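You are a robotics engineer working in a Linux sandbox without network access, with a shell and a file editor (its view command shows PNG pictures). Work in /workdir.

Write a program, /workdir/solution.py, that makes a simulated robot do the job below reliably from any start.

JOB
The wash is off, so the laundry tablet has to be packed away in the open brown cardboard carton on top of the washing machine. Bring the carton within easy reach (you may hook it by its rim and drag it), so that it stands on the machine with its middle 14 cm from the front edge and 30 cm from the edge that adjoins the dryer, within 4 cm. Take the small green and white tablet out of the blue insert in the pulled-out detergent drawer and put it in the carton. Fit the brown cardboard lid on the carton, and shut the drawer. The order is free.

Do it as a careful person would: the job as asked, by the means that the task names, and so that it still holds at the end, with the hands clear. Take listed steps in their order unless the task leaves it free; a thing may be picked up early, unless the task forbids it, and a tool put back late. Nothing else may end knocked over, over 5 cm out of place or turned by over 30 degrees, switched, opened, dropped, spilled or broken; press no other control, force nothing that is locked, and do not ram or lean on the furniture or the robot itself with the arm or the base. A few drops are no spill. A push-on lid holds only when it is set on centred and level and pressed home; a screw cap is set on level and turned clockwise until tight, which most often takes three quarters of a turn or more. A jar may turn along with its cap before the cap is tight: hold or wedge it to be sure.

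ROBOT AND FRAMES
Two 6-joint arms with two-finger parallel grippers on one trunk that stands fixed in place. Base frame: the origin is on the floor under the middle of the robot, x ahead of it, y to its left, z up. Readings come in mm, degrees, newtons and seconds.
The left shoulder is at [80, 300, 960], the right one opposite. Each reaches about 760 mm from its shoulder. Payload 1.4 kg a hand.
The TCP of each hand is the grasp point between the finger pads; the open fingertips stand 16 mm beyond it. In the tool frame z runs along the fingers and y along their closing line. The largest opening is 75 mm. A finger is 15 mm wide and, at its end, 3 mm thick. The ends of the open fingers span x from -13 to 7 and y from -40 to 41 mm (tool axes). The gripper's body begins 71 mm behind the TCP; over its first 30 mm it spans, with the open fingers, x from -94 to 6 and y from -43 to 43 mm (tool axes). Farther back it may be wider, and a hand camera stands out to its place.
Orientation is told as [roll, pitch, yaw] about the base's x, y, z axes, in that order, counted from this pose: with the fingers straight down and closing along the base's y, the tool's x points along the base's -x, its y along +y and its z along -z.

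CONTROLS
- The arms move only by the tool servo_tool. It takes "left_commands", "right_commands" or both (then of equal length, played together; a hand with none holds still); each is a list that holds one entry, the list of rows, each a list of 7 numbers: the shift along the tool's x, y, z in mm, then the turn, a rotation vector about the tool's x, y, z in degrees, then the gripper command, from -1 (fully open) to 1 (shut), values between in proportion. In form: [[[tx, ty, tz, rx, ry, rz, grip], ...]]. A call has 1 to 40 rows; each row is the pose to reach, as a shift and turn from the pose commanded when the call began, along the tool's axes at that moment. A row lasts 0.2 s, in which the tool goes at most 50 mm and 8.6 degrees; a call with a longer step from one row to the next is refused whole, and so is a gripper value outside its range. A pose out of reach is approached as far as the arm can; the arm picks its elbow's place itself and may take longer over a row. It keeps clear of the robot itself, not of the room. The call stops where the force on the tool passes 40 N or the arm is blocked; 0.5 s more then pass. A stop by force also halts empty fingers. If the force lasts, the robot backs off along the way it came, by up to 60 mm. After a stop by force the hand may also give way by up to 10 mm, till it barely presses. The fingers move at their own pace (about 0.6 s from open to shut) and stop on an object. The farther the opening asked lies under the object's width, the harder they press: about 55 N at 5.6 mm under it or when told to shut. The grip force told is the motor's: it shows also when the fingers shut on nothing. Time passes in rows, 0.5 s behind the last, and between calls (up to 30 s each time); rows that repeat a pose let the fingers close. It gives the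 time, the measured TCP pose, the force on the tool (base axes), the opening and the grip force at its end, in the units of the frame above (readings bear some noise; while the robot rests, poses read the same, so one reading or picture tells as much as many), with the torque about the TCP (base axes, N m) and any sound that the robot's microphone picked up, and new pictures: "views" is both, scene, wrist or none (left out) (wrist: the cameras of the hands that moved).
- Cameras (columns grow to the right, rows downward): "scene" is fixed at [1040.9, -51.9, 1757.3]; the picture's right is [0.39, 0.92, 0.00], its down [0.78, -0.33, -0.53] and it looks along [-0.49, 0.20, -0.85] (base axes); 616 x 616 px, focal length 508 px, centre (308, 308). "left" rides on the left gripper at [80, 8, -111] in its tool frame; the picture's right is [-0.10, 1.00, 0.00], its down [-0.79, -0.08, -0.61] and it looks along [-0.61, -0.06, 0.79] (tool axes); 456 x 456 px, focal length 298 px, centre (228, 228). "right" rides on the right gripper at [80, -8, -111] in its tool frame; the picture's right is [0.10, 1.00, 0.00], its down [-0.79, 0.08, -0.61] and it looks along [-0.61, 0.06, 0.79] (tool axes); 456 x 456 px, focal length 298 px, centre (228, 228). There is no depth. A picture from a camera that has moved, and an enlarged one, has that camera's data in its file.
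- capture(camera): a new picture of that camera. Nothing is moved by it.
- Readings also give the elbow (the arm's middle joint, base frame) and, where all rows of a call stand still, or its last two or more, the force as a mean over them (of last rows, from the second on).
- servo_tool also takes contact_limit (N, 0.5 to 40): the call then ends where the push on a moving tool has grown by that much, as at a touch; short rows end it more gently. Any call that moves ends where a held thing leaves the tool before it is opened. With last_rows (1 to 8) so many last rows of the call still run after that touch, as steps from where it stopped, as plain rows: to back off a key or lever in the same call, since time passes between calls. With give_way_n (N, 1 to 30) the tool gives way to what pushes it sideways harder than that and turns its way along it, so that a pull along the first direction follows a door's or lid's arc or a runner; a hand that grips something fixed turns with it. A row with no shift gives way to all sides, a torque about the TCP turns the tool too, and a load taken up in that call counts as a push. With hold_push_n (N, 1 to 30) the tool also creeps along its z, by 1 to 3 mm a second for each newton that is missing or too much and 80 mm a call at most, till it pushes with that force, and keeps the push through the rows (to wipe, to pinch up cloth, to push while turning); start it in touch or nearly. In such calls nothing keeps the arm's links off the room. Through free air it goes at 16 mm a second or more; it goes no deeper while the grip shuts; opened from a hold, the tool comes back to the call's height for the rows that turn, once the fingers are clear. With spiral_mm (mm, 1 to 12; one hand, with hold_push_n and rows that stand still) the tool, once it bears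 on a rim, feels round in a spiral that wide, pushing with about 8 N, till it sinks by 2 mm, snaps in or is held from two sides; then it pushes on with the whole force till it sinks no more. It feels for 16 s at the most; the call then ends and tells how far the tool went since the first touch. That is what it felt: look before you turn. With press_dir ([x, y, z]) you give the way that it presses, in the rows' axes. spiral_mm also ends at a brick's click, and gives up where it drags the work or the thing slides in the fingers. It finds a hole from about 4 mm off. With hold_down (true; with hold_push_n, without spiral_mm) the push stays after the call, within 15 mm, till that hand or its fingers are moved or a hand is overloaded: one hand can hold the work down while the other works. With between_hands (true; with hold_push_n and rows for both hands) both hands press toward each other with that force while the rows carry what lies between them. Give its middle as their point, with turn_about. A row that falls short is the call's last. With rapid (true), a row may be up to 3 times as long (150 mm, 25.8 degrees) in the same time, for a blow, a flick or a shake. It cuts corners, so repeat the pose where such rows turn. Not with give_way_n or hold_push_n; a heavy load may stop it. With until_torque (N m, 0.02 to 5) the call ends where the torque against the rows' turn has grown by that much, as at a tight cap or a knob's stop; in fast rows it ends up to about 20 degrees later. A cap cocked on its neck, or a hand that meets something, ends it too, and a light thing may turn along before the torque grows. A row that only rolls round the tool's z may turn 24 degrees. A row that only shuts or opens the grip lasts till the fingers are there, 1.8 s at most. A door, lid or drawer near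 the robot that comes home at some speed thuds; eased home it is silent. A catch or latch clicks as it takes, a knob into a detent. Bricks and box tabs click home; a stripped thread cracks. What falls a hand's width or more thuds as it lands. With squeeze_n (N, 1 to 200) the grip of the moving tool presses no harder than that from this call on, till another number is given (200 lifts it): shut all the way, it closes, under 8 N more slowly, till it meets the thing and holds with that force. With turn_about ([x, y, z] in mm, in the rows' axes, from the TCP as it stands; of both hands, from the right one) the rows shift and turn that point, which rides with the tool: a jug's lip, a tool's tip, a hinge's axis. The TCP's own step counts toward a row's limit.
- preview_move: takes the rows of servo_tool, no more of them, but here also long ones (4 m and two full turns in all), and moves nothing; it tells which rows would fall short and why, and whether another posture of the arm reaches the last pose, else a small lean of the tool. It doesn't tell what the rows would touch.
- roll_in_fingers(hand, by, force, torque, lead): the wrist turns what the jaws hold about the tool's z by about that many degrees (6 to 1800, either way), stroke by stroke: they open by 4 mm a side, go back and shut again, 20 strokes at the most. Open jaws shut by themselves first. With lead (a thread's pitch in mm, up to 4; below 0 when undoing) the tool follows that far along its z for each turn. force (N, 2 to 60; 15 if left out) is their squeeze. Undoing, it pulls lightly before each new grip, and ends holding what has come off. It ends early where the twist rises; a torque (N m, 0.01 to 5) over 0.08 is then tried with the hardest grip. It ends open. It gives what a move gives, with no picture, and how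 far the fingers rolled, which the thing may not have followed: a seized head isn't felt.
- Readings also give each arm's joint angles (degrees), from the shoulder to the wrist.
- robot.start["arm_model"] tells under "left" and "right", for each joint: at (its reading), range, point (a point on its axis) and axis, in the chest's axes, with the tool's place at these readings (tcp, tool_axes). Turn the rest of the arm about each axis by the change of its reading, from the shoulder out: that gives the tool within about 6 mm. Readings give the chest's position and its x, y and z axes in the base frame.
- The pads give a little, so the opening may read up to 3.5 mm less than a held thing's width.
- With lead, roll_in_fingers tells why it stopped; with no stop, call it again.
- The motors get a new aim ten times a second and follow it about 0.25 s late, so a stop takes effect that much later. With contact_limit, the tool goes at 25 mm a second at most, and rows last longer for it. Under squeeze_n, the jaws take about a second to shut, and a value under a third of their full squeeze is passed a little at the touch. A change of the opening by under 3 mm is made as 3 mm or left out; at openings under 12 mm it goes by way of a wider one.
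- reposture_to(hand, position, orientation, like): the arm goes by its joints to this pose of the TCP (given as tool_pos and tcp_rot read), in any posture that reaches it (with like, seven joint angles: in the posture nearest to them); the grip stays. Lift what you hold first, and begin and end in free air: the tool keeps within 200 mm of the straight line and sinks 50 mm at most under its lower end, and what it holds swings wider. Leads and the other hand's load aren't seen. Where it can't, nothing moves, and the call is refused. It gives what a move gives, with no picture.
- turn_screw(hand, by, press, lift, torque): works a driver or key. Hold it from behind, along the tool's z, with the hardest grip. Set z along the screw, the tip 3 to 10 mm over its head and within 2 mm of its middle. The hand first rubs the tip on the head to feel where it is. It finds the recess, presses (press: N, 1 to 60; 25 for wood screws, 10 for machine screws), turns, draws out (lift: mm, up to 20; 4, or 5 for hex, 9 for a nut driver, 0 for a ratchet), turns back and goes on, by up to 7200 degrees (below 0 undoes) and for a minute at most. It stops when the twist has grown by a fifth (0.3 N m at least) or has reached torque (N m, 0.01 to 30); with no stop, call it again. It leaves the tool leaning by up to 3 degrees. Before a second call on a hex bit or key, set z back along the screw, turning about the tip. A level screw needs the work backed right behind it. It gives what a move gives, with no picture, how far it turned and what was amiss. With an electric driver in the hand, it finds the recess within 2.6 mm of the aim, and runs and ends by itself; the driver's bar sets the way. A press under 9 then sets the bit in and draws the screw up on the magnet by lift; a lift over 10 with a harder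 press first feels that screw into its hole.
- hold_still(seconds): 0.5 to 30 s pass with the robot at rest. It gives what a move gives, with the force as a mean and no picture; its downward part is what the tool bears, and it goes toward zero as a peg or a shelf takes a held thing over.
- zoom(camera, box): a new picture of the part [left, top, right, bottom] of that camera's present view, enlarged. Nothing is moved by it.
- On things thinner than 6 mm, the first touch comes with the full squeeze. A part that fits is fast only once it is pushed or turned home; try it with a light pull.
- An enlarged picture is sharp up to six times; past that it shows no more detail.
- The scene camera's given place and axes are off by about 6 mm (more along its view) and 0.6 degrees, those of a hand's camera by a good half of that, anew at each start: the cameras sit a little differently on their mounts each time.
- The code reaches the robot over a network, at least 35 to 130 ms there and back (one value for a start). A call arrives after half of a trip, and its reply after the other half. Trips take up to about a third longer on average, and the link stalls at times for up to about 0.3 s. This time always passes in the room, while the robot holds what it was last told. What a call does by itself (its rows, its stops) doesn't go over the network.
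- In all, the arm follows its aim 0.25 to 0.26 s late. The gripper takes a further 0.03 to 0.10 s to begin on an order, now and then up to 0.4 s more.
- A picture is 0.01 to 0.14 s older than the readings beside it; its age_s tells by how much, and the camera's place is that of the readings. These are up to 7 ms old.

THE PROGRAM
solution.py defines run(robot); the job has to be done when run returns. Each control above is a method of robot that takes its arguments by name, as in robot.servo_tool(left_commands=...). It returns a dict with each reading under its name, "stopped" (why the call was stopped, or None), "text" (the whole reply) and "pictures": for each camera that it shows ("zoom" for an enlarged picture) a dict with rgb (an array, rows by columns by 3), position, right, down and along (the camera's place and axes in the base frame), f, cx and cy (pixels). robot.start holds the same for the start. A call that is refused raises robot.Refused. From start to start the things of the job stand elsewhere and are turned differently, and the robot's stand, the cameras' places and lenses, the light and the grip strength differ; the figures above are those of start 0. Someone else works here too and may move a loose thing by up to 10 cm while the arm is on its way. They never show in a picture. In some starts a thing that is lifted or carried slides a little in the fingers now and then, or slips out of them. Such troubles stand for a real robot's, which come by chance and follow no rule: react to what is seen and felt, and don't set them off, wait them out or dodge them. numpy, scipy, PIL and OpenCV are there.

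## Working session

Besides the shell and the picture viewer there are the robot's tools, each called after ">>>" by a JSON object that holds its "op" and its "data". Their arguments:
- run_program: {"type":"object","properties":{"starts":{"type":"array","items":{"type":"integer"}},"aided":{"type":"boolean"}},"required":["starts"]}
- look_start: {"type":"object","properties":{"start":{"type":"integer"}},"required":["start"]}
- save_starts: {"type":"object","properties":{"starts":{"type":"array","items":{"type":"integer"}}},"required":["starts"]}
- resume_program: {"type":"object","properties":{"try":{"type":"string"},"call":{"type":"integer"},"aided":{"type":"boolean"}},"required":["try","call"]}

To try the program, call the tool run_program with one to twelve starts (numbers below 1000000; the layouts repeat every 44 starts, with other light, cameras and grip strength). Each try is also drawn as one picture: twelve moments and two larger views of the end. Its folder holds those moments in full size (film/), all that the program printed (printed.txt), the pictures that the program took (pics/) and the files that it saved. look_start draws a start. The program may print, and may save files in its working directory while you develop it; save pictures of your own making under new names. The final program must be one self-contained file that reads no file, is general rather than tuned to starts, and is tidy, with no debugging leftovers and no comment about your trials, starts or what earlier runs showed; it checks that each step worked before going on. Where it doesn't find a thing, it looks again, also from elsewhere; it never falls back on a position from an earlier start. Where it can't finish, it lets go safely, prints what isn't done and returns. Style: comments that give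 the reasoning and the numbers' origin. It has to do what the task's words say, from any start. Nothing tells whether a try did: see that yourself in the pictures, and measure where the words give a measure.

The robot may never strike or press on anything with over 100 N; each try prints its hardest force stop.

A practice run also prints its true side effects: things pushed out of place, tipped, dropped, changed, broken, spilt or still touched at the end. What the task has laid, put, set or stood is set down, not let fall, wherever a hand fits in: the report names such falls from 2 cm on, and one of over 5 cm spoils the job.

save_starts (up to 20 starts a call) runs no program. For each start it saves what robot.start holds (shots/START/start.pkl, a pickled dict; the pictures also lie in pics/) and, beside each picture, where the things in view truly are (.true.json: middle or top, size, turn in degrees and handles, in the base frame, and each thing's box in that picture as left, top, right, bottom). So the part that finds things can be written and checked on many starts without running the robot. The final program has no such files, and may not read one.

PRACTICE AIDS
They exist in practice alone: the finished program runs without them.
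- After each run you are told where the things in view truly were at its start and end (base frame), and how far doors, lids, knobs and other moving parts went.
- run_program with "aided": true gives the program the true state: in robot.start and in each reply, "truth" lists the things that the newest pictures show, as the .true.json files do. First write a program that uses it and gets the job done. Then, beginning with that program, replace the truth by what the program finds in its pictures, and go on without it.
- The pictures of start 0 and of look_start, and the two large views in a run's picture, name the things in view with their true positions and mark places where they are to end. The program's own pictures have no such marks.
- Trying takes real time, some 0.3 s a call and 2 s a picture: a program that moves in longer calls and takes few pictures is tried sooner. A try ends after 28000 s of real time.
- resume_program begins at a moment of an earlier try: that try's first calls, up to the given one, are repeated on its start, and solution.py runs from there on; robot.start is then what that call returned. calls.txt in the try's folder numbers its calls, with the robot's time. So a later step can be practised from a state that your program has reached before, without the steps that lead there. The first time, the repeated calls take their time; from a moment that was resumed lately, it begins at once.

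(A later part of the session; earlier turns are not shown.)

```bash
cd /workdir; cat src/70_job.py
```

```text
# ---------------------------------------------------------------- the job

CARD_SQUEEZE, LID_SQUEEZE, TABLET_SQUEEZE = 15.0, 22.0, 20.0    # N; gentle, yet well over the weights
LID_SAGGED = LID[2] - 4                     # an opening under this tells that the lid has turned in the grip
SLIDE_PUSH, HOME_PUSH = 8.0, 12.0           # N; of a fingertip on the lid
DRAWER_PUSH = 34.0                          # N; a catch takes 25 at the most, the joints' friction 8
MOST_STEPS, MOST_SETBACKS, MOST_SHOVES = 40, 14, 6         # the job needs about 8 steps when all goes well


def within_reach(plan, what):
    if not np.isfinite(plan.cost):
        raise Setback(f"neither hand can reach {what}")
    return plan


class Job:
    """Looks, picks the step that is due, does it, and looks again, till nothing is left."""

    def __init__(self, robot):
        self.link = Link(robot)
        self.arms = {hand: Arm(self.link, hand) for hand in HANDS}
        self.scene = Scene(self.link, self.arms)
        self.planner = Planner(self.scene, self.arms)
        self.rests, self.stance = {}, 0
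        self.ready = self.pressed = False
        self.slide_push, self.shoves, self.last_side = SLIDE_PUSH, 0, np.zeros(3)
        self.errand = None                  # while something is carried: how to put it back

    # -- deciding

    def next_step(self):
        """The step that is due, with its arguments; None when the job is done."""
        scene = self.scene
        if not scene.packed:
            return (self.seek_tablet,) if scene.tablet is None else self.packing_step()
        if scene.drawer_out:
            return self.shut_drawer, within_reach(self.planner.push_drawer(), "the drawer")
        return self.closing_step() if scene.covered else self.covering_step()

    def as_far_as_can(self, action, way, plan_for):
        """A step for the whole way, else for its first part; the rest follows with a new grip."""
        for end in () if way is None else (len(way), 8, 6, 4):
            plan = plan_for(way[:end])
            if np.isfinite(plan.cost):
                return action, plan, way[:end]
        return None

    def carton_step(self, way):
        return self.as_far_as_can(self.drag_carton, way, self.planner.drag)

    def lid_step(self, way):
        return self.as_far_as_can(self.slide_lid, way, self.planner.slide)

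    def packing_step(self):
        scene, planner = self.scene, self.planner
        # A lid far out is fetched first, since the carton at its goal may bar the way to it.
        if min(norm(scene.lid[:2, 3] - arm_base(hand)[:2]) for hand in HANDS) > 620:
            step = self.lid_step(planner.clearing_way())
            if step:
                return step
        better, worse = sorted((planner.pick_tablet(arm, scene.tablet) for arm in self.arms.values()),
                               key=lambda pick: pick[0].cost)
        within_reach(better[0], "the tablet")
        # A hand that is far more cramped at the tablet than the other one is the last resort.
        step = None if worse[0].cost < better[0].cost + 25 else self.tablet_step([better])
        if not step and worse[0].cost < np.inf:
            step = self.tablet_step([better, worse])
        step = step or self.lid_step(planner.clearing_way())
        if not step:
            raise Setback("no way is found to bring tablet and carton together")
        return step

    def tablet_step(self, picks):
        scene, planner = self.scene, self.planner
        puts = [planner.put_tablet(plan.arm, scene.carton, width + 16).cost for plan, width, _ in picks]
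        direct = (self.pack_tablet, *picks[np.argmin(puts)]) if min(puts) < np.inf else None
        if min(puts) < ROOMY:
            return direct
        # Where the hand would be cramped in the carton, that is first brought nearer.
        return (self.carton_step(planner.packing_way([(plan.arm, width + 16) for plan, width, _ in picks]))
                or direct or self.relay_step(*picks[0]))

    def relay_step(self, plan, width, play):
        """Where one hand reaches the tablet and only the other the carton, it is passed by way of the top."""
        scene, planner = self.scene, self.planner
        other = next(arm for arm in self.arms.values() if arm is not plan.arm)
        relay = planner.relay_tablet(plan, width + 16, other)
        if relay is None or norm(relay[-1, :3, 3] - scene.tablet[:3, 3]) < 40:
            return None
        if planner.put_tablet(other, scene.carton, TABLET[0] + 16).cost < np.inf:
            return self.pack_tablet, plan, width, play, relay
        return self.carton_step(planner.packing_way([(other, TABLET[0] + 16)], relay))

    def covering_step(self):
        scene, planner = self.scene, self.planner

        def carton_way(to, lid):
            return scene.way(scene.carton, to, CARTON, (lid, LID))

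        def lid_way(to, carton):
            return scene.way(scene.lid, to, LID, (carton, CARTON))

        for pick, grasp, out, lid, carton in itertools.islice(planner.lid_plans(), 150):
            if planner.lay_lid(pick.arm, grasp, out, scene.carton if carton is None else carton) is None:
                continue
            if lid is None and carton is None:
                return self.put_lid_on, pick, grasp, out
            # Where both have to move, one goes first, past the other, which must then have a way too.
            step = None
            if lid is not None and (carton is None or carton_way(carton, lid) is not None):
                step = self.lid_step(lid_way(lid, scene.carton))
            if not step and carton is not None and (lid is None or lid_way(lid, carton) is not None):
                step = self.carton_step(carton_way(carton, scene.lid))
            if not step and lid is not None and lid_way(lid, scene.carton) is None:
                step = self.carton_step(planner.yielding_way(lid))
            if step:
                return step
        raise Setback("no way is found to put the lid on")

    def closing_step(self):
        scene, planner = self.scene, self.planner
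        if not scene.seated:
            return self.seating_step()
        if not self.pressed:
            return self.press_lid, within_reach(planner.slide((scene.carton @ SEAT)[None]), "the lid")
        off = scene.off_goal(scene.carton)
        # Once it has been moved shut, the carton is left alone wherever it is surely good enough.
        if off < (GOOD_ENOUGH if self.shoves else NEAR_GOAL):
            return None
        self.shoves += 1
        seat = scene.carton @ SEAT
        goal = planner.on_machine(*GOAL[:, None], seat[2, 3], yaw_of(seat))[0]
        step = self.lid_step(scene.way(seat, goal, LID, None)) if self.shoves <= MOST_SHOVES else None
        if step is None and off > GOOD_ENOUGH:
            raise Setback("no way is found to bring the shut carton to its place")
        return step

    def seating_step(self):
        scene = self.scene
        offset = (inverse(scene.carton) @ scene.lid)[:3, 3]
        # Lying level on the rim, the lid has to go in from where it overhangs.
        sides = scene.low_sides() or [np.sign(offset[i]) * np.eye(3)[i] for i in (0, 1)]
        options = [(self.planner.nudge(scene.carton, scene.lid, side, max(side @ offset, 0) + 10), side)
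                   for side in sides]
        # Two low sides take turns, since one may jam the other.
        plan, side = min(options, key=lambda option: option[0].cost + 100 * (option[1] @ self.last_side > 0))
        self.last_side = side
        step = (self.nudge_lid, plan, side) if plan.cost < np.inf else self.lid_step(self.planner.seating_way(sides))
        if not step:
            raise Setback("neither hand can reach the lid's low side")
        return step

    # -- between the steps

    def stand_back(self):
        """Folds the empty arms away, out of the camera's sight; another stance gives it another view."""
        if self.errand:
            self.end_errand(done=False)
        for arm in self.arms.values():
            if arm.hand not in self.rests:
                self.rests[arm.hand] = self.planner.rest(arm)
            rest = self.rests[arm.hand][3 * self.stance % len(self.rests[arm.hand])]
            if norm(step_between(arm.aim, rest)) > 1:
                arm.travel(rest, self.scene.blocks(arm))

    def get_bearings(self):
        """The hands start low over the things; they rise by the shoulder alone before they swing."""
        scene = self.scene
        for arm in self.arms.values():
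            scene.hand_view(arm)
            joints = arm_joints(arm.hand, arm.aim)
            joints[1] = max(joints[1] - 14, -40)
            arm.glide(arm_frames(arm.hand, joints)[3], pace=25)
        if scene.locate():
            scene.carton, scene.lid = scene.sight_boxes()
            scene.sight_soap()
            self.stand_back()
            self.ready = scene.locate()
        if not self.ready:
            raise Unseen("the machine with its open drawer isn't to be seen")

    def approach(self, plan, gap, thing):
        """Brings the hand before a thing; gives the plan's poses as it has to aim them to meet that."""
        arm, scene = plan.arm, self.scene
        arm.grip(gap)
        arm.travel(plan.poses[0], scene.blocks(arm))
        if not scene.stands_still(thing):
            raise Setback(f"the {thing} has been moved")
        arm.settle(plan.poses[0])
        return moved(scene.hand_error(arm, scene.hand_view(arm), thing, plan.poses[1, :3, 3])) @ plan.poses

    @contextmanager
    def visit(self, plan, gap, thing, leave):
        """Approaches a thing and, whatever happens there, takes the hand away empty."""
        arm, poses = plan.arm, self.approach(plan, gap, thing)
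        try:
            yield poses
        finally:
            if arm.gap != gap:
                arm.grip(gap)
            arm.glide(leave(arm.aim), pace=15)

    def take(self, arm, poses, width, squeeze, blocks, across=None, check=None):
        """Takes a thing by the poses (before, on, lifted), and notes how to put it back.

        For the lid, across leads from the side that is held to the far one, and check tells how far
        off the fingers have shut; if that is much, they shut anew.  Gives the tool's pose as they did.
        """
        before, on, lifted = poses
        gap = arm.gap
        arm.reach(before)
        lead = step_between(before, arm.aim)            # noted in free air, since a touch spoils it
        try:
            for mendings_left in (2, 1, 0):
                arm.reach(on)
                arm.grip(0, squeeze_n=squeeze)
                error = check() if check and mendings_left else np.zeros(3)
                if norm(error) < 6:
                    break
                arm.grip(gap)
                on, lifted = moved(-error) @ [on, lifted]
            if abs(arm.opening - width) > 7:
                raise arm.failure("the fingers missed")
            gripped, on = arm.pose, arm.aim
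            arm.glide(nudged(lifted, lead))
            arm.settle(lifted, within=8, at_worst=np.inf)
        except Setback:
            arm.grip(gap)
            arm.glide(nudged(before, lead))
            raise
        arm.trail = [arm.aim]
        self.errand = arm, gap, (nudged(before, lead), on, arm.aim), blocks, across
        return gripped

    def end_errand(self, done=True):
        """After a setback the hand goes back the way it came, and what it holds goes back to its place."""
        arm, gap, (before, on, lifted), blocks, across = self.errand
        if not done:
            trail, arm.trail = arm.trail, []
            arm.glide(arm.aim, *trail[::-1], pace=20)
        if arm.holding:
            if across is not None and arm.opening < LID_SAGGED:
                self.right_lid(arm, on, across)
            else:
                arm.travel(lifted, blocks(), pace=25)
            arm.glide(on)
            arm.grip(gap)
            arm.glide(before)
        self.errand, arm.load = None, arm.load[:0]

    def right_lid(self, arm, on, across):
        """If the grip loosens, the lid swings down till its skirt lies flat between the fingers.

        Its lower end is stood where that lay before, and the hand comes down round it in an arc,
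        bearing on it lightly; fingers that point upward help to start that.  Once the lid leans well,
        the fingers open, lest they squeeze it out, and the lower one lets it down.
        """
        length, angles = norm(across), np.radians(np.arange(90, 45, -10))
        axis = np.cross(across / length, [0, 0, 1])
        for rise in (24, 16, 8, 0):
            arc = [nudged(on, np.append((1 - np.cos(angle)) * across + [0, 0, np.sin(angle) * (length - 36)],
                                        np.sin(angle) * rise * axis)) for angle in angles]
            if joint_slack(arm_joints(arm.hand, np.array(arc))).min() > 0:
                break
        arm.glide(*(shift(z=RIM + length + 25 - pose[2, 3]) @ pose for pose in (arm.aim, arc[0])), pace=15)
        arm.glide(*arc, pace=7)
        arm.grip(LID_GAP)
        arm.glide(shift(z=22) @ on, pace=7)

    # -- the steps

    def seek_tablet(self):
        """Where the scene camera can't see the tablet, a hand's camera looks from above."""
        scene = self.scene
        view, insert = scene.overview, scene.insert[:3, 3] - [0, 0, INSERT[2] / 2]
        rim = sorted(placed(scene.carton, corners(CARTON)[1::2]), key=view.depth)
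        behind = [("carton", view.on_level(view.pixels(corner), TOP)) for corner in rim[1:]]
        for thing, place in (("insert", insert), ("carton", scene.carton[:3, 3] - [0, 0, 30]), *behind,
                             ("insert", insert + 45 * scene.machine[:3, 1])):
            plan = self.planner.peek(place)
            if np.isfinite(plan.cost):
                plan.arm.grip(WIDEST)
                plan.arm.travel(plan.poses[0], scene.blocks(plan.arm))
                view = scene.hand_view(plan.arm)
                scene.hand_error(plan.arm, view, thing, place)
                scene.note_tablet(scene.sight_tablet(view))
                if scene.tablet is not None:
                    return
        raise Unseen("the tablet isn't to be seen")

    def drag_carton(self, plan, way):
        arm, scene = plan.arm, self.scene
        with self.visit(plan, WALL_GAP, "carton", lambda tool: backed(tool, 40, 35)) as (before, on, *_):
            arm.reach(before, on)
            arm.grip(0, squeeze_n=CARD_SQUEEZE)
            held = way @ inverse(way[0]) @ arm.pose
            scene.carton = way[-1]
            arm.glide(*(arm.offset(pose) for pose in held), pace=14)
            arm.settle(held[-1], within=4)
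            # The closing fingers have shifted the carton by the arm's error, so the camera sees it home.
            for _ in range(2):
                now = scene.measure(way[-1], CARTON, SLID_SPREAD, [(scene.lid, LID)])
                if now is None or not 5 < displacement(now, way[-1]) < 60:
                    break
                arm.reach(way[-1] @ inverse(levelled(now, CARTON)) @ arm.pose)

    @contextmanager
    def pressing(self, plan, force):
        """A fingertip bears on the lid with about that force; yields the commands for its way."""
        arm, up, along = plan.arm, np.eye(3)[2], plan.poses[1, :3, 2]
        # Far out the arm gives way by 0.9 mm a newton, and the soft wrist by 3 more across the fingers.
        lever = np.clip(norm((plan.poses[1, :3, 3] - arm_base(arm.hand))[:2]) / 480, 0.7, 1)
        give = force * (0.9 * lever ** 2 * up + 3.0 * (up - along[2] * along))
        with self.visit(plan, 0, "lid", lambda tool: moved(give + 34 * up) @ tool) as (_, *touch, _):
            arm.reach(shift(z=14) @ touch[0])
            commands = [moved(-give) @ arm.offset(pose) for pose in touch]
            arm.glide(commands[0], pace=7)
            lead = arm.aim[:3, 3] - arm.pose[:3, 3]
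            yield commands
            # The arm is still bent by the friction and would fling the lid on as the finger lifts.
            arm.glide(moved((arm.pose[:3, 3] + lead - arm.aim[:3, 3]) * [1, 1, 0]) @ arm.aim, pace=12)

    def slide_lid(self, plan, way):
        """Slides the lid, and the carton if it is on that.  It lags, so the camera sees it home."""
        arm, scene = plan.arm, self.scene
        with self.pressing(plan, self.slide_push) as commands:
            for _ in range(6):
                start, was = arm.pose[:3, 3], scene.lid[:3, 3]
                arm.glide(*commands, pace=12)
                step = (arm.pose[:3, 3] - start) * [1, 1, 0]
                if not scene.follow_lid(step) or norm(scene.lid[:3, 3] - was) < 0.6 * norm(step) - 5:
                    self.slide_push = min(self.slide_push + 2, HOME_PUSH)
                    raise arm.failure("the finger has slipped on the lid")
                miss = (way[-1, :3, 3] - scene.lid[:3, 3]) * [1, 1, 0]
                if not 5 < norm(miss) < 70:
                    break
                commands = [moved(miss) @ arm.aim]

    def nudge_lid(self, plan, side):
        """Pushes a low skirt in, by strokes, till the one opposite drops or the carton goes along instead."""
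        arm, scene = plan.arm, self.scene
        start, level = scene.carton, not scene.low_sides()
        inward = -start[:3, :3] @ side
        with self.visit(plan, NUDGE_GAP, "lid", lambda tool: moved(-35 * inward) @ tool) as (clear, close, _):
            arm.reach(clear)
            arm.shun()                      # if it has to be done again, then in another way
            arm.glide(arm.offset(close), pace=8)
            for _ in range(5):
                # The skirt rises as it goes in; fingers that kept their height would jam it.
                stroke = max((scene.carton[:3, 3] - scene.lid[:3, 3]) @ inward, 0) + 8
                arm.glide(moved(stroke * (inward + [0, 0, 0.2])) @ arm.aim, pace=8)
                if not scene.measure_covered([scene.carton]) or scene.seated or displacement(scene.carton, start) > 12:
                    break
                print("stroke", round(stroke), (inverse(scene.carton) @ scene.lid)[:3, 3].round())
                if not level and not any(low @ side > 0 for low in scene.low_sides()):
                    break

    def press_lid(self, plan):
        with self.pressing(plan, HOME_PUSH):
            self.pressed = True

    def pack_tablet(self, plan, width, play, relay=None):
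        """Takes the tablet to the carton, or by the poses of a relay to where the other hand can get it."""
        arm, scene = plan.arm, self.scene
        above, near, on = self.approach_tablet(plan, width + play)
        self.take(arm, (near, on, above), width, TABLET_SQUEEZE, lambda: scene.blocks(arm))
        arm.load = np.array([[0, 0, TIP - 7, 20.0]])
        if relay is None:
            entry, *down = self.hold_tablet_over_carton(arm, width + 16)
        else:
            entry, *down = relay
            arm.travel(entry, scene.blocks(arm), pace=28)
        arm.reach(entry)
        arm.glide(*(arm.offset(pose) for pose in down), pace=8)
        arm.settle(down[-1], within=4, at_worst=22)         # the tablet may meet the floor early
        scene.packed = relay is None and arm.holding
        arm.grip(width + 14)
        arm.glide(*(arm.offset(pose) for pose in [*down[-2::-1], entry]), pace=12)
        self.end_errand()

    def approach_tablet(self, plan, gap):
        """Like approach.  In the insert, that tells the hand's error better than the small tablet does."""
        arm, scene = plan.arm, self.scene
        expected = scene.tablet[:3, 3]
        arm.grip(gap)
        arm.travel(plan.poses[0], scene.blocks(arm))
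        arm.settle(plan.poses[0])
        view, in_insert = scene.hand_view(arm), scene.in_drawer(expected)
        fix = scene.hand_error(arm, view, "insert" if in_insert else "tablet", expected)
        scene.tablet = None                 # whatever comes of this, it has to be found anew
        # From a flat hand the insert's wall hides the tablet, and a part of it doesn't tell its place.
        whole = scene.sight_tablet(view, 0.72)
        seen = whole if in_insert else scene.sight_tablet(view, 0.1)
        if not in_insert if seen is None else norm(seen[:2, 3] - expected[:2]) > 28:
            raise arm.failure("the tablet isn't where it was")
        print("tablet off", None if seen is None else (seen[:3, 3] - expected).round(1), whole is not None)
        return moved(fix + (0 if whole is None else (whole[:3, 3] - expected) * [1, 1, 0])) @ plan.poses

    def hold_tablet_over_carton(self, arm, gap):
        """Carries the tablet to where the carton now is; gives the poses from there to its floor."""
        scene = self.scene
        for _ in range(3):
            plan = self.planner.put_tablet(arm, scene.carton, gap)
            if not np.isfinite(plan.cost):
                break
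            arm.travel(plan.poses[0], scene.blocks(arm), pace=28)
            if scene.stands_still("carton"):
                arm.settle(plan.poses[0])
                return moved(scene.hand_error(arm, scene.hand_view(arm), "carton", plan.poses[2, :3, 3])) @ plan.poses
            scene.find_carton()
        raise Setback("the carton has been moved too far to put the tablet in")

    def shut_drawer(self, plan):
        """Pushes the drawer in, and on till its catch is heard or the push is firm."""
        arm, scene = plan.arm, self.scene
        inward = scene.machine[:3, 1]
        with self.visit(plan, 0, "drawer", lambda _: moved(-45 * inward) @ arm.offset(arm.pose)) as (before, *_, home):
            arm.reach(before)
            at_home = arm.offset(home)
            # Fingers that point along the runners are stiff, so the robot's own force stop may come first.
            with suppress(Stopped):
                reply = arm.glide(moved(-22 * inward) @ at_home, pace=9)
                for _ in range(30):
                    short = (home[:3, 3] - arm.pose[:3, 3]) @ inward
                    if norm(arm.force) > DRAWER_PUSH or ("heard" in reply and short < 20):
                        break
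                    # The soft arm swerves under the push, so half of that is taken out at each step.
                    swerve = step_between(arm.pose, home)
                    swerve[:3] -= (swerve[:3] @ inward) * inward
                    step = np.interp(norm(arm.force), (12, 28), (6, 2))
                    reply = arm.glide(moved(step * inward) @ nudged(arm.aim, swerve / 2), pace=4)
            short = (home[:3, 3] - arm.pose[:3, 3]) @ inward
            print("drawer", short.round(1), arm.force.round(1))
            arm.glide(moved(-max(short + 10, 0) * inward) @ at_home)
            # The readings may be 15 mm off, and after a stop the hand gives way by 10.
            scene.drawer_out = 0 if short < 28 else short

    def put_lid_on(self, pick, grasp, out):
        arm, scene = pick.arm, self.scene
        self.pressed = False
        look, *poses = self.approach(pick, LID_GAP, "lid")
        arm.reach(look)
        gripped = self.take(arm, poses, LID[2], LID_SQUEEZE, lambda: scene.blocks(arm, lid=False),
                            across=-scene.lid[:3, :3] @ (out * LID), check=lambda: scene.grasp_error(grasp))
        lid = scene.measure_held(pick.poses[2] @ inverse(gripped) @ arm.pose, inverse(grasp),
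                                 others=[(scene.carton, CARTON)])
        lids, held = self.hold_lid_over_carton(arm, grasp, out, inverse(arm.pose) @ lid)
        self.lay_lid(arm, lids, held)
        arm.grip(WIDEST)
        arm.trail = []
        arm.glide(moved(50 * lids[-1, :3, :3] @ out) @ arm.aim, pace=8)
        scene.lid = lids[-1]
        self.end_errand()

    def lay_lid(self, arm, lids, held):
        """The camera tells heights least well, so the rim's is taken from where the far skirt meets it."""
        carton = self.scene.carton
        end, side = fitting_sides(carton, lids)
        spot = placed(carton, [(side - end + [0, 0, 1]) * CARTON / 2 + OVERHANG * end])
        touch, *onward = lids[1:] @ inverse(held)
        arm.reach(shift(z=30) @ touch)
        arm.lower(touch)
        rise = placed(arm.pose @ inverse(touch), spot)[0, 2] - RIM - PAST_TOUCH
        print("dbg rise", rise.round(1))
        tilted, drawn, level = shift(z=rise) @ onward
        # Where the joints turn back, their friction swallows up to 2 cm of a move.
        for pose in (tilted, drawn):
            arm.reach(pose, within=4, at_worst=np.inf)
        arm.lower(level)

    def hold_lid_over_carton(self, arm, grasp, out, held):
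        """Carries the lid to where the carton now is; gives its poses from there on, and that in the hand."""
        scene, planner = self.scene, self.planner
        x, y = combinations(np.linspace(-82, 82, 8), np.linspace(-52, 52, 6))
        for _ in range(3):
            # The arm's error counts in the measured grasp; failing that, the planned one has to do.
            ways = (planner.lay_lid(arm, one, out, scene.carton) for one in (inverse(held), grasp))
            lids = next((way for way in ways if way is not None), None)
            if lids is None:
                break
            # The load is taken thicker than it is, since the arm sags on its way.
            arm.load = np.insert(placed(held, np.stack([x, y, 0 * x], -1)), 3, 27, 1)
            arm.travel(shift(z=15) @ lids[0] @ inverse(held), scene.blocks(arm, lid=False), pace=25)
            if arm.opening < LID_SAGGED:
                raise Setback("the lid has slipped in the fingers")
            arm.reach(lids[0] @ inverse(held))
            # The arm's error changes with its posture, so the lid is measured again where it counts.
            lid = scene.measure_held(arm.pose, held, behind=[(scene.carton, CARTON)])
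            print("held change", step_between(arm.pose @ held, lid).round(1))
            held = inverse(arm.pose) @ lid
            now = scene.measure(scene.carton, CARTON, FLAT_SPREAD, [(lid, LID)])
            if now is not None and displacement(now, scene.carton) < 7:
                return lids, held
            scene.find_carton(lid)
            # An open carton is easily fetched back, a shut one isn't; but the lid needs its place to wait in.
            if (scene.off_stage(scene.carton) > 25 and scene.beyond_goal(scene.carton) > -20
                    and footprint_gap(scene.carton, CARTON, scene.lid, LID) > 12):
                break
        raise Setback("the carton has been moved too far to put the lid on")

    # -- all of it

    def advance(self):
        """Looks and does one step; tells whether there was one left."""
        scene = self.scene
        if not self.ready:
            self.get_bearings()
        self.stand_back()
        scene.survey()
        scene.check_drawer()
        if not scene.covered:
            scene.find_tablet()
        step = self.next_step()
        if step is not None:
            action, *arguments = step
            action(*arguments)
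        return step is not None

    def work(self):
        setbacks = 0
        for _ in range(MOST_STEPS):
            try:
                if setbacks == MOST_SETBACKS or not self.advance():
                    break
            except Setback as setback:
                print("Setback:", setback)
                setbacks += 1
                self.stance += isinstance(setback, Unseen)
        if self.ready:
            with suppress(Setback):
                self.stand_back()
        self.report()

    def report(self):
        scene = self.scene
        placed_well = scene.carton is not None and scene.off_goal(scene.carton) < GOAL_TOLERANCE
        parts = (("the tablet isn't in the carton", scene.packed), ("the drawer isn't shut", not scene.drawer_out),
                 ("the lid isn't home", self.pressed and scene.seated), ("the carton isn't in its place", placed_well))
        missing = [words for words, done in parts if not done]
        print("Not done: " + "; ".join(missing) if missing else "Done.")


def run(robot):
    Job(robot).work()
```

```bash
cd /workdir; cat src/40_motion.py; grep -n "def sight_tablet" -A45 src/50_scene.py; grep -n "def fit_tablet" -A45 src/30_vision.py
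```

```text
# ---------------------------------------------------------------- moving

def tight(margin, roomy):
    """The cost of a margin: 0 from roomy on, 10 at none, infinite below."""
    return np.where(margin >= 0, 10 * np.maximum(1 - margin / roomy, 0) ** 2, np.inf)


class Link:
    """The robot, and its latest readings."""

    def __init__(self, robot):
        self.robot, self.readings = robot, robot.start

    def call(self, name, **arguments):
        try:
            reply = getattr(self.robot, name)(**arguments)
        except self.robot.Refused as refusal:
            raise Setback(f"{name} was refused: {refusal}")
        if "left_tool_pos" in reply:
            self.readings = reply
        return reply


class Arm:
    """One arm.  Rows count from the commanded pose, which isn't read back, so it is kept here."""

    def __init__(self, link, hand):
        self.link, self.hand = link, hand
        self.aim, self.gap = self.pose, min(self.opening, WIDEST)
        self.load = np.zeros((0, 4))        # balls in the tool's frame that fill what is carried
        self.trail = [self.aim]             # the poses commanded since the hand was last in free air
        self.shunned = np.zeros((0, 6))     # joints at which something went wrong

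    @property
    def pose(self):
        roll, pitch, yaw = self.link.readings[self.hand + "_tcp_rot"]
        return (moved(self.link.readings[self.hand + "_tool_pos"])
                @ turn("z", yaw) @ turn("y", pitch) @ turn("x", roll) @ DOWN)

    @property
    def opening(self):
        return self.link.readings[self.hand + "_finger_gap"]

    @property
    def force(self):
        return np.array(self.link.readings[self.hand + "_wrist_force"])

    @property
    def holding(self):
        return self.gap == 0 and self.opening > 1.3         # a 3 mm card reads about 2 between the pads

    def shun(self):
        """Later plans keep away from this posture if they can."""
        self.shunned = np.vstack([self.shunned, arm_joints(self.hand, self.pose)])

    def failure(self, reason, kind=Setback):
        """A setback to be raised, for which this posture is to blame."""
        self.shun()
        return kind(reason)

    def balls(self):
        return arm_balls(self.hand, arm_joints(self.hand, self.pose), self.opening)

    def hull(self):
        """The arm as blocks, for the other one to keep clear of; the robot won't let that within 50 mm."""
        swing = turn("z", arm_joints(self.hand, self.pose)[0])
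        centres, radii = self.balls()
        low, high = (placed(inverse(swing), centres) + side * (radii[:, None] + 50) for side in (-1, 1))
        return [block(low[limb].min(0), high[limb].max(0), swing) for limb in LIMBS]

    def play(self, poses, **options):
        """Runs through the poses, one a row, and gives the last reply."""
        # A row beyond the arm's stretch would end the call, so it is drawn in.
        poses = arm_frames(self.hand, arm_joints(self.hand, np.array(poses)))[3]
        for first in range(0, len(poses), 40):
            part = poses[first:first + 40]
            steps = inverse(self.aim) @ part
            rows = np.column_stack([steps[:, :3, 3], Rotation.from_matrix(steps[:, :3, :3]).as_rotvec(degrees=True),
                                    np.full(len(part), 1 - 2 * self.gap / WIDEST)])
            reply = self.link.call("servo_tool", **{self.hand + "_commands": [rows.tolist()]}, **options)
            fell_short = "out of reach" in reply["text"] and norm(part[-1, :3, 3] - self.pose[:3, 3]) > 35
            if reply["stopped"] or fell_short:
                self.aim = self.pose
                raise self.failure(reply["stopped"] or "the hand fell short", Stopped)
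            self.aim = part[-1]
            self.trail += list(part)
        return reply

    def glide(self, *goals, pace=10.0):
        """Goes straight from pose to pose, by pace mm a row at most."""
        poses = [self.aim]
        for goal in goals:
            start, step = poses[-1], step_between(poses[-1], goal)
            count = int(max(norm(step[:3]) / pace, norm(step[3:]) / min(pace / 4, 7))) + 1
            poses += [nudged(start, step * (i + 1) / count) for i in range(count)]
        return self.play(poses[1:])

    def offset(self, goal):
        """The command for a goal near by: it keeps the present lead of the command over the tool."""
        return nudged(goal, step_between(self.pose, self.aim))

    def settle(self, goal, within=2.5, at_worst=13.0):
        """Takes out what the soft joints left over; far out and loaded they sag by up to 25 mm."""
        for _ in range(3):
            miss = step_between(self.pose, goal)
            if norm(miss[:3]) < within and norm(miss[3:]) < within / 2:
                return
            aim = nudged(self.aim, 0.85 * miss)
            lead = aim[:3, 3] - goal[:3, 3]
            self.glide(moved(lead * (32 / max(norm(lead), 32) - 1)) @ aim)
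        if norm(goal[:3, 3] - self.pose[:3, 3]) > at_worst:
            raise self.failure("something holds the hand back")

    def reach(self, *goals, **limits):
        """Goes slowly through poses near by and settles on the last."""
        self.glide(*(self.offset(goal) for goal in goals), pace=8)
        self.settle(goals[-1], **limits)

    def lower(self, goal):
        """Goes down to a pose where it may touch.  A light touch bends the wrist but doesn't hold it
        up; so if that stays short, it is by the joints' friction, which is made up for."""
        self.glide(self.offset(goal), pace=5)
        for _ in range(3):
            short = ((self.pose - goal) @ [0, 0, -HAND_LENGTH, 1])[2]
            if short < 4:
                break
            self.glide(shift(z=-min(short, 12)) @ self.aim, pace=5)

    def grip(self, gap, **options):
        self.gap = gap
        return self.play([self.aim], **options)

    def clearance(self, joints, blocks, gap, skip=()):
        """The least distance of the arm from the blocks."""
        centres, radii = arm_balls(self.hand, joints, gap)
        radii[list(skip)] = -1000
        return (distance_to(blocks, centres) - radii).min(-1)

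    def laden_clearances(self, joints, blocks):
        """The distance from each block, with the fingers as they are and with what they carry."""
        centres, radii = arm_balls(self.hand, joints, self.gap)
        centres = np.concatenate([centres, placed(arm_frames(self.hand, joints)[3], self.load[:, :3])], -2)
        radii = np.append(radii, self.load[:, 3])
        return np.stack([(distance_to([one], centres) - radii).min(-1) for one in blocks], -1)

    def rate(self, paths, blocks, gap, spare, slack=0.0, skip=()):
        """A cost for each path (..., poses, 4, 4): 0 if it is roomy, infinite if it can't be run.

        It needs spare mm to all blocks and slack degrees to all joint limits.
        """
        joints = arm_joints(self.hand, paths)
        free = joint_slack(joints).min(-1) - slack
        able = (free > 0) & (np.abs(np.diff(joints, axis=-2)).max((-2, -1), initial=0) < 70)
        cost = np.where(able, tight(free, 20), np.inf)
        for failed in self.shunned:
            cost += 20 * (np.abs(joints - failed).max(-1) < 10).any(-1)
        if blocks and able.any():
            cost[able] += tight(self.clearance(joints[able], blocks, gap, skip).min(-1) - spare, 15)
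        return cost

    def routes(self, start, goal):
        """Ways from joints to joints, the likeliest first: straight up and over, swung over, at random."""
        heights = np.array([0, 40, 80, 130])
        raised = arm_joints(self.hand, shift(z=heights) @ arm_frames(self.hand, np.array([[start], [goal]]))[3])
        for a, b in sorted(itertools.product(range(len(heights)), repeat=2), key=sum):
            yield np.array([start, raised[0, a], raised[1, b], goal])
        lift = np.array([0, -1.0, 0, 0, 0, 0])
        for a, b in sorted(itertools.product((0, 10, 18, 30, 45), repeat=2), key=sum):
            yield np.array([start, start + a * lift, goal + b * lift, goal])
        rng = np.random.default_rng(0)
        for width in np.linspace(5, 35, 400):
            yield np.array([start, *(end + width * (lift + 0.7 * rng.normal(size=6)) for end in (start, goal)), goal])

    def clear_route(self, goal, blocks):
        """A route with 35 mm to spare, for sag and error, or else the roomiest.  A block that is nearer
        than that at the start or the goal only has to be left behind steadily."""
        ends = arm_joints(self.hand, np.array([self.aim, goal]))
        spare = self.laden_clearances(ends, blocks)
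        low, high = np.minimum(JOINT_LOW, ends.min(0)), np.maximum(JOINT_HIGH, ends.max(0))
        best, most = None, 5.0
        for tried, route in enumerate(self.routes(*ends)):
            route = np.clip(route, low, high)
            joints = np.concatenate([np.linspace(a, b, int(np.abs(b - a).max() / 1.5) + 2)
                                     for a, b in zip(route, route[1:])])
            if joint_slack(joints).min() < min(joint_slack(ends).min(), 0) - 1:
                continue
            tips = arm_frames(self.hand, joints)[3][:, :3, 3]
            way = np.cumsum(np.append(0, norm(np.diff(tips, axis=0))))[:, None]
            due = np.minimum(spare[0] + 0.1 * way, spare[1] + 0.1 * (way[-1] - way)) - 4
            clear = self.laden_clearances(joints, blocks)
            room = clear.min(initial=np.inf, where=clear < due)
            if room > most:
                best, most = route, room
            if most >= max(35 - tried / 5, 18):
                break
        if best is None:
            raise Setback(f"the {self.hand} arm has no clear way")
        return best

    def travel(self, goal, blocks, pace=36.0):
        """Goes to a pose through free air."""
        route = self.clear_route(goal, blocks)
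        rows = []
        for a, b in zip(route, route[1:]):
            count = 1
            while np.abs(b - a).max() > 0.01:
                leg = arm_frames(self.hand, np.linspace(a, b, count + 1))[3]
                steps = np.array([step_between(p, q) for p, q in zip(leg, leg[1:])])
                if norm(steps[:, :3]).max() < pace and norm(steps[:, 3:]).max() < pace / 4.5:
                    rows += [*leg[1:], leg[-1]]             # the repeated row keeps the corner
                    break
                count += 1
        try:
            self.play(rows or [goal])
        finally:
            self.trail = [self.aim]
294:    def sight_tablet(self, view, least=0.25):
295-        """The tablet's pose, on whatever it lies on, if a patch matches it that well."""
296-        green, blue = (cv2.GaussianBlur(image / (view.bright + 0.15), (0, 0), 1.5) for image in (view.green, view.blue))
297-        surfaces = ((TOP + LID[2], self.on_lid), (TOP, self.on_top), (INSERT_FLOOR, self.in_drawer))
298-        fits = [fit_tablet(view, patch, floor) for patch in blobs(green > 0.17) for floor, holds in surfaces
299-                if holds(view.on_level(patch.mean(0), floor + TABLET[2]) - [0, 0, TABLET[2]])]
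300-        if not (self.packed or any(match > least for _, match in fits)):
301-            # Fallen back upside down, it shows as white in the blue, where no rim or panel is in the way.
302-            inside = view.outline(self.insert @ shift(z=INSERT[2] / 2), (INSERT - 16) * [1, 1, 0]) & (view.cover > 1e5)
303-            for pose, size in (self.drawer_blocks(self.drawer_out)[0], self.body):
304-                inside &= ~view.outline(pose, size + 8)
305-            fits = [fit_tablet(view, patch, INSERT_FLOOR) for patch in blobs(inside & (blue < 0.12))]
306-            fits = [(pose @ turn("x", 180), match) for pose, match in fits if match > 0.25]
307-        pose, match = max(fits, key=lambda fit: fit[1], default=(None, 0))
308-        return pose if match > least else None
309-
310-    def find_tablet(self):
311-        """Looks all over the machine, then closely; a tablet out of sight stays where it was seen."""
312-        seen = self.sight_tablet(self.overview)
313-        if seen is not None or not self.packed:
314-            view = self.close_view((self.insert if seen is None else seen)[:3, 3], 100)
315-            closer = self.sight_tablet(view)
316-            seen = seen if closer is None else closer
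317-            panel = self.drawer_blocks(self.drawer_out)[0]
318-            insert, support, _ = fit_box(view, self.insert, INSERT, INSERT_SPREAD, [panel], look=BLUE_EDGE)
319-            if support >= SURE - 0.15:      # its round corners bear nothing out
320-                self.insert = standing(*insert[:2, 3], self.insert[2, 3], yaw_of(insert))
321-        self.note_tablet(seen)
322-
323-    def check_drawer(self):
324-        """A drawer whose blue insert still shows isn't shut."""
325-        y = np.arange(-INSERT_HALF, FRONT, 5.0)
326-        spots = placed(self.machine, np.stack([0 * y, y, 0 * y + INSERT_RIM], -1))
327-        blue = sample(cv2.GaussianBlur(self.overview.blue, (0, 0), 1.5), self.overview.pixels(spots)) > 0.09
328-        if blue.sum() > 2:
329-            self.drawer_out = max(self.drawer_out, DRAWER_TRAVEL - INSERT_HALF - y[blue].min())
330-
331-    def note_tablet(self, seen):
332-        if seen is not None:
333-            self.tablet = seen
334-            self.packed = (np.abs((inverse(self.carton) @ seen)[:3, 3]) < CARTON / 2).all()
335-
336-    # -- places
337-
338-    def local(self, points):
339-        return placed(inverse(self.machine), np.reshape(points, (-1, 3))).reshape(np.shape(points))
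261:def fit_tablet(view, patch, floor):
262-    """The tablet's pose on a floor, from the patch that its green half makes in the picture.
263-
264-    One that has fallen may lie on any of its long faces.  Also gives the match between the patch
265-    and the green that this pose would show, which is about 0.8 for a tablet in full sight.
266-    """
267-    cells = np.stack(combinations(*(np.arange(1 - side / 2, side / 2, 2) for side in TABLET)), -1)      # 2 mm cubes
268-    faces = np.sign(cells) * (np.abs(cells) > TABLET / 2 - 2)
269-    cells, faces = (part[(cells[:, 2] > 0) & faces.any(1)] for part in (cells, faces))
270-    roll, yaw = combinations((0, 90, 180, 270), np.arange(0, 180, 2))
271-    axes, heights = turn("z", yaw) @ turn("x", roll), floor + np.where(roll % 180, TABLET[1], TABLET[2]) / 2
272-    spot = view.on_level(patch.mean(0), floor + TABLET[2])
273-    sight, cell = (view.eye - spot) @ axes[:, :3, :3] / view.depth(spot), 2 * view.focal / view.depth(spot)
274-    areas = np.maximum(faces * sight[:, None], 0).sum(-1) * cell ** 2
275-    middles = np.einsum("pn,pni->pi", areas, placed(axes, cells)) / areas.sum(-1)[:, None]
276-    poses = moved(view.on_level(patch.mean(0), (heights + middles[:, 2])[:, None]) - middles) @ axes
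277-    mask = np.zeros(view.cover.shape, np.float32)
278-    mask[tuple(patch.astype(int).T[::-1])] = 1
279-    mask = cv2.GaussianBlur(mask, (0, 0), 1.5 * cell)       # else all that fits inside would do alike
280-    common = (areas * np.nan_to_num(sample(mask, view.pixels(placed(poses, cells))))).sum(-1)
281-    match = common / (areas.sum(-1) + len(patch) - common)
282-    best = np.argmax(match + 0.1 * (roll == 0))
283-    return poses[best], match[best]
284-
285-
286-def machine_edges(eye):
287-    """Edge pieces of the machine and the open drawer, and their looks, for an eye in its frame.
288-
289-    Seen from above, each edge has its bright or blue side to the right.
290-    """
291-    h = INSERT_HALF
292-    lines = [((LEFT, BACK, 849), (RIGHT, BACK, 849), BRIGHT_EDGE),
293-             ((RIGHT, 118, 848), (LEFT, 118, 848), BRIGHT_EDGE),        # the groove behind the fascia
294-             ((LEFT, 113, 846), (RIGHT, 113, 846), BRIGHT_EDGE),
295-             ((RIGHT, BACK, 846), (RIGHT, 120, 846), BRIGHT_EDGE),
296-             ((486, 120, 848), (486, 520, 848), BRIGHT_EDGE),           # the dryer's edge
297-             ((-PANEL_HALF, -71, 818), (PANEL_HALF, -71, 818), BRIGHT_EDGE)]
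298-    if eye[0] > LEFT:
299-        lines.append(((LEFT, 120, 850), (LEFT, BACK, 850), BRIGHT_EDGE))
300-    ring = [(-h, -h), (-h, h), (h, h), (h, -h)]
301-    for a, b in zip(ring, ring[1:] + ring[:1]):
302-        out = np.add(a, b) / (2 * h)
303-        if out @ eye[:2] < h:               # the rim is the insert's outline on its far sides
304-            lines.append(((*(0.85 * np.array(a) + 0.15 * h * out), INSERT_RIM),
305-                          (*(0.85 * np.array(b) + 0.15 * h * out), INSERT_RIM), BLUE_EDGE))
306-    cuts = [pieces(a, b, 35) for a, b, _ in lines]
```

```bash
cd /workdir; ls; ls -d tries/043* 2>/dev/null || ls -d */043*; cat $(ls -d */043_244*)/notes.txt | cut -c1-220
```

```text
dev
pics
runs
shots
solution.py
src
start0
runs/043_start234
runs/043_start235
runs/043_start239
runs/043_start240
runs/043_start242
runs/043_start243
runs/043_start244
runs/043_start245
runs/043_start246
runs/043_start269
runs/043_start278
runs/043_start279ls: cannot access '*/043_244*': No such file or directory
cat: /notes.txt: No such file or directory
```

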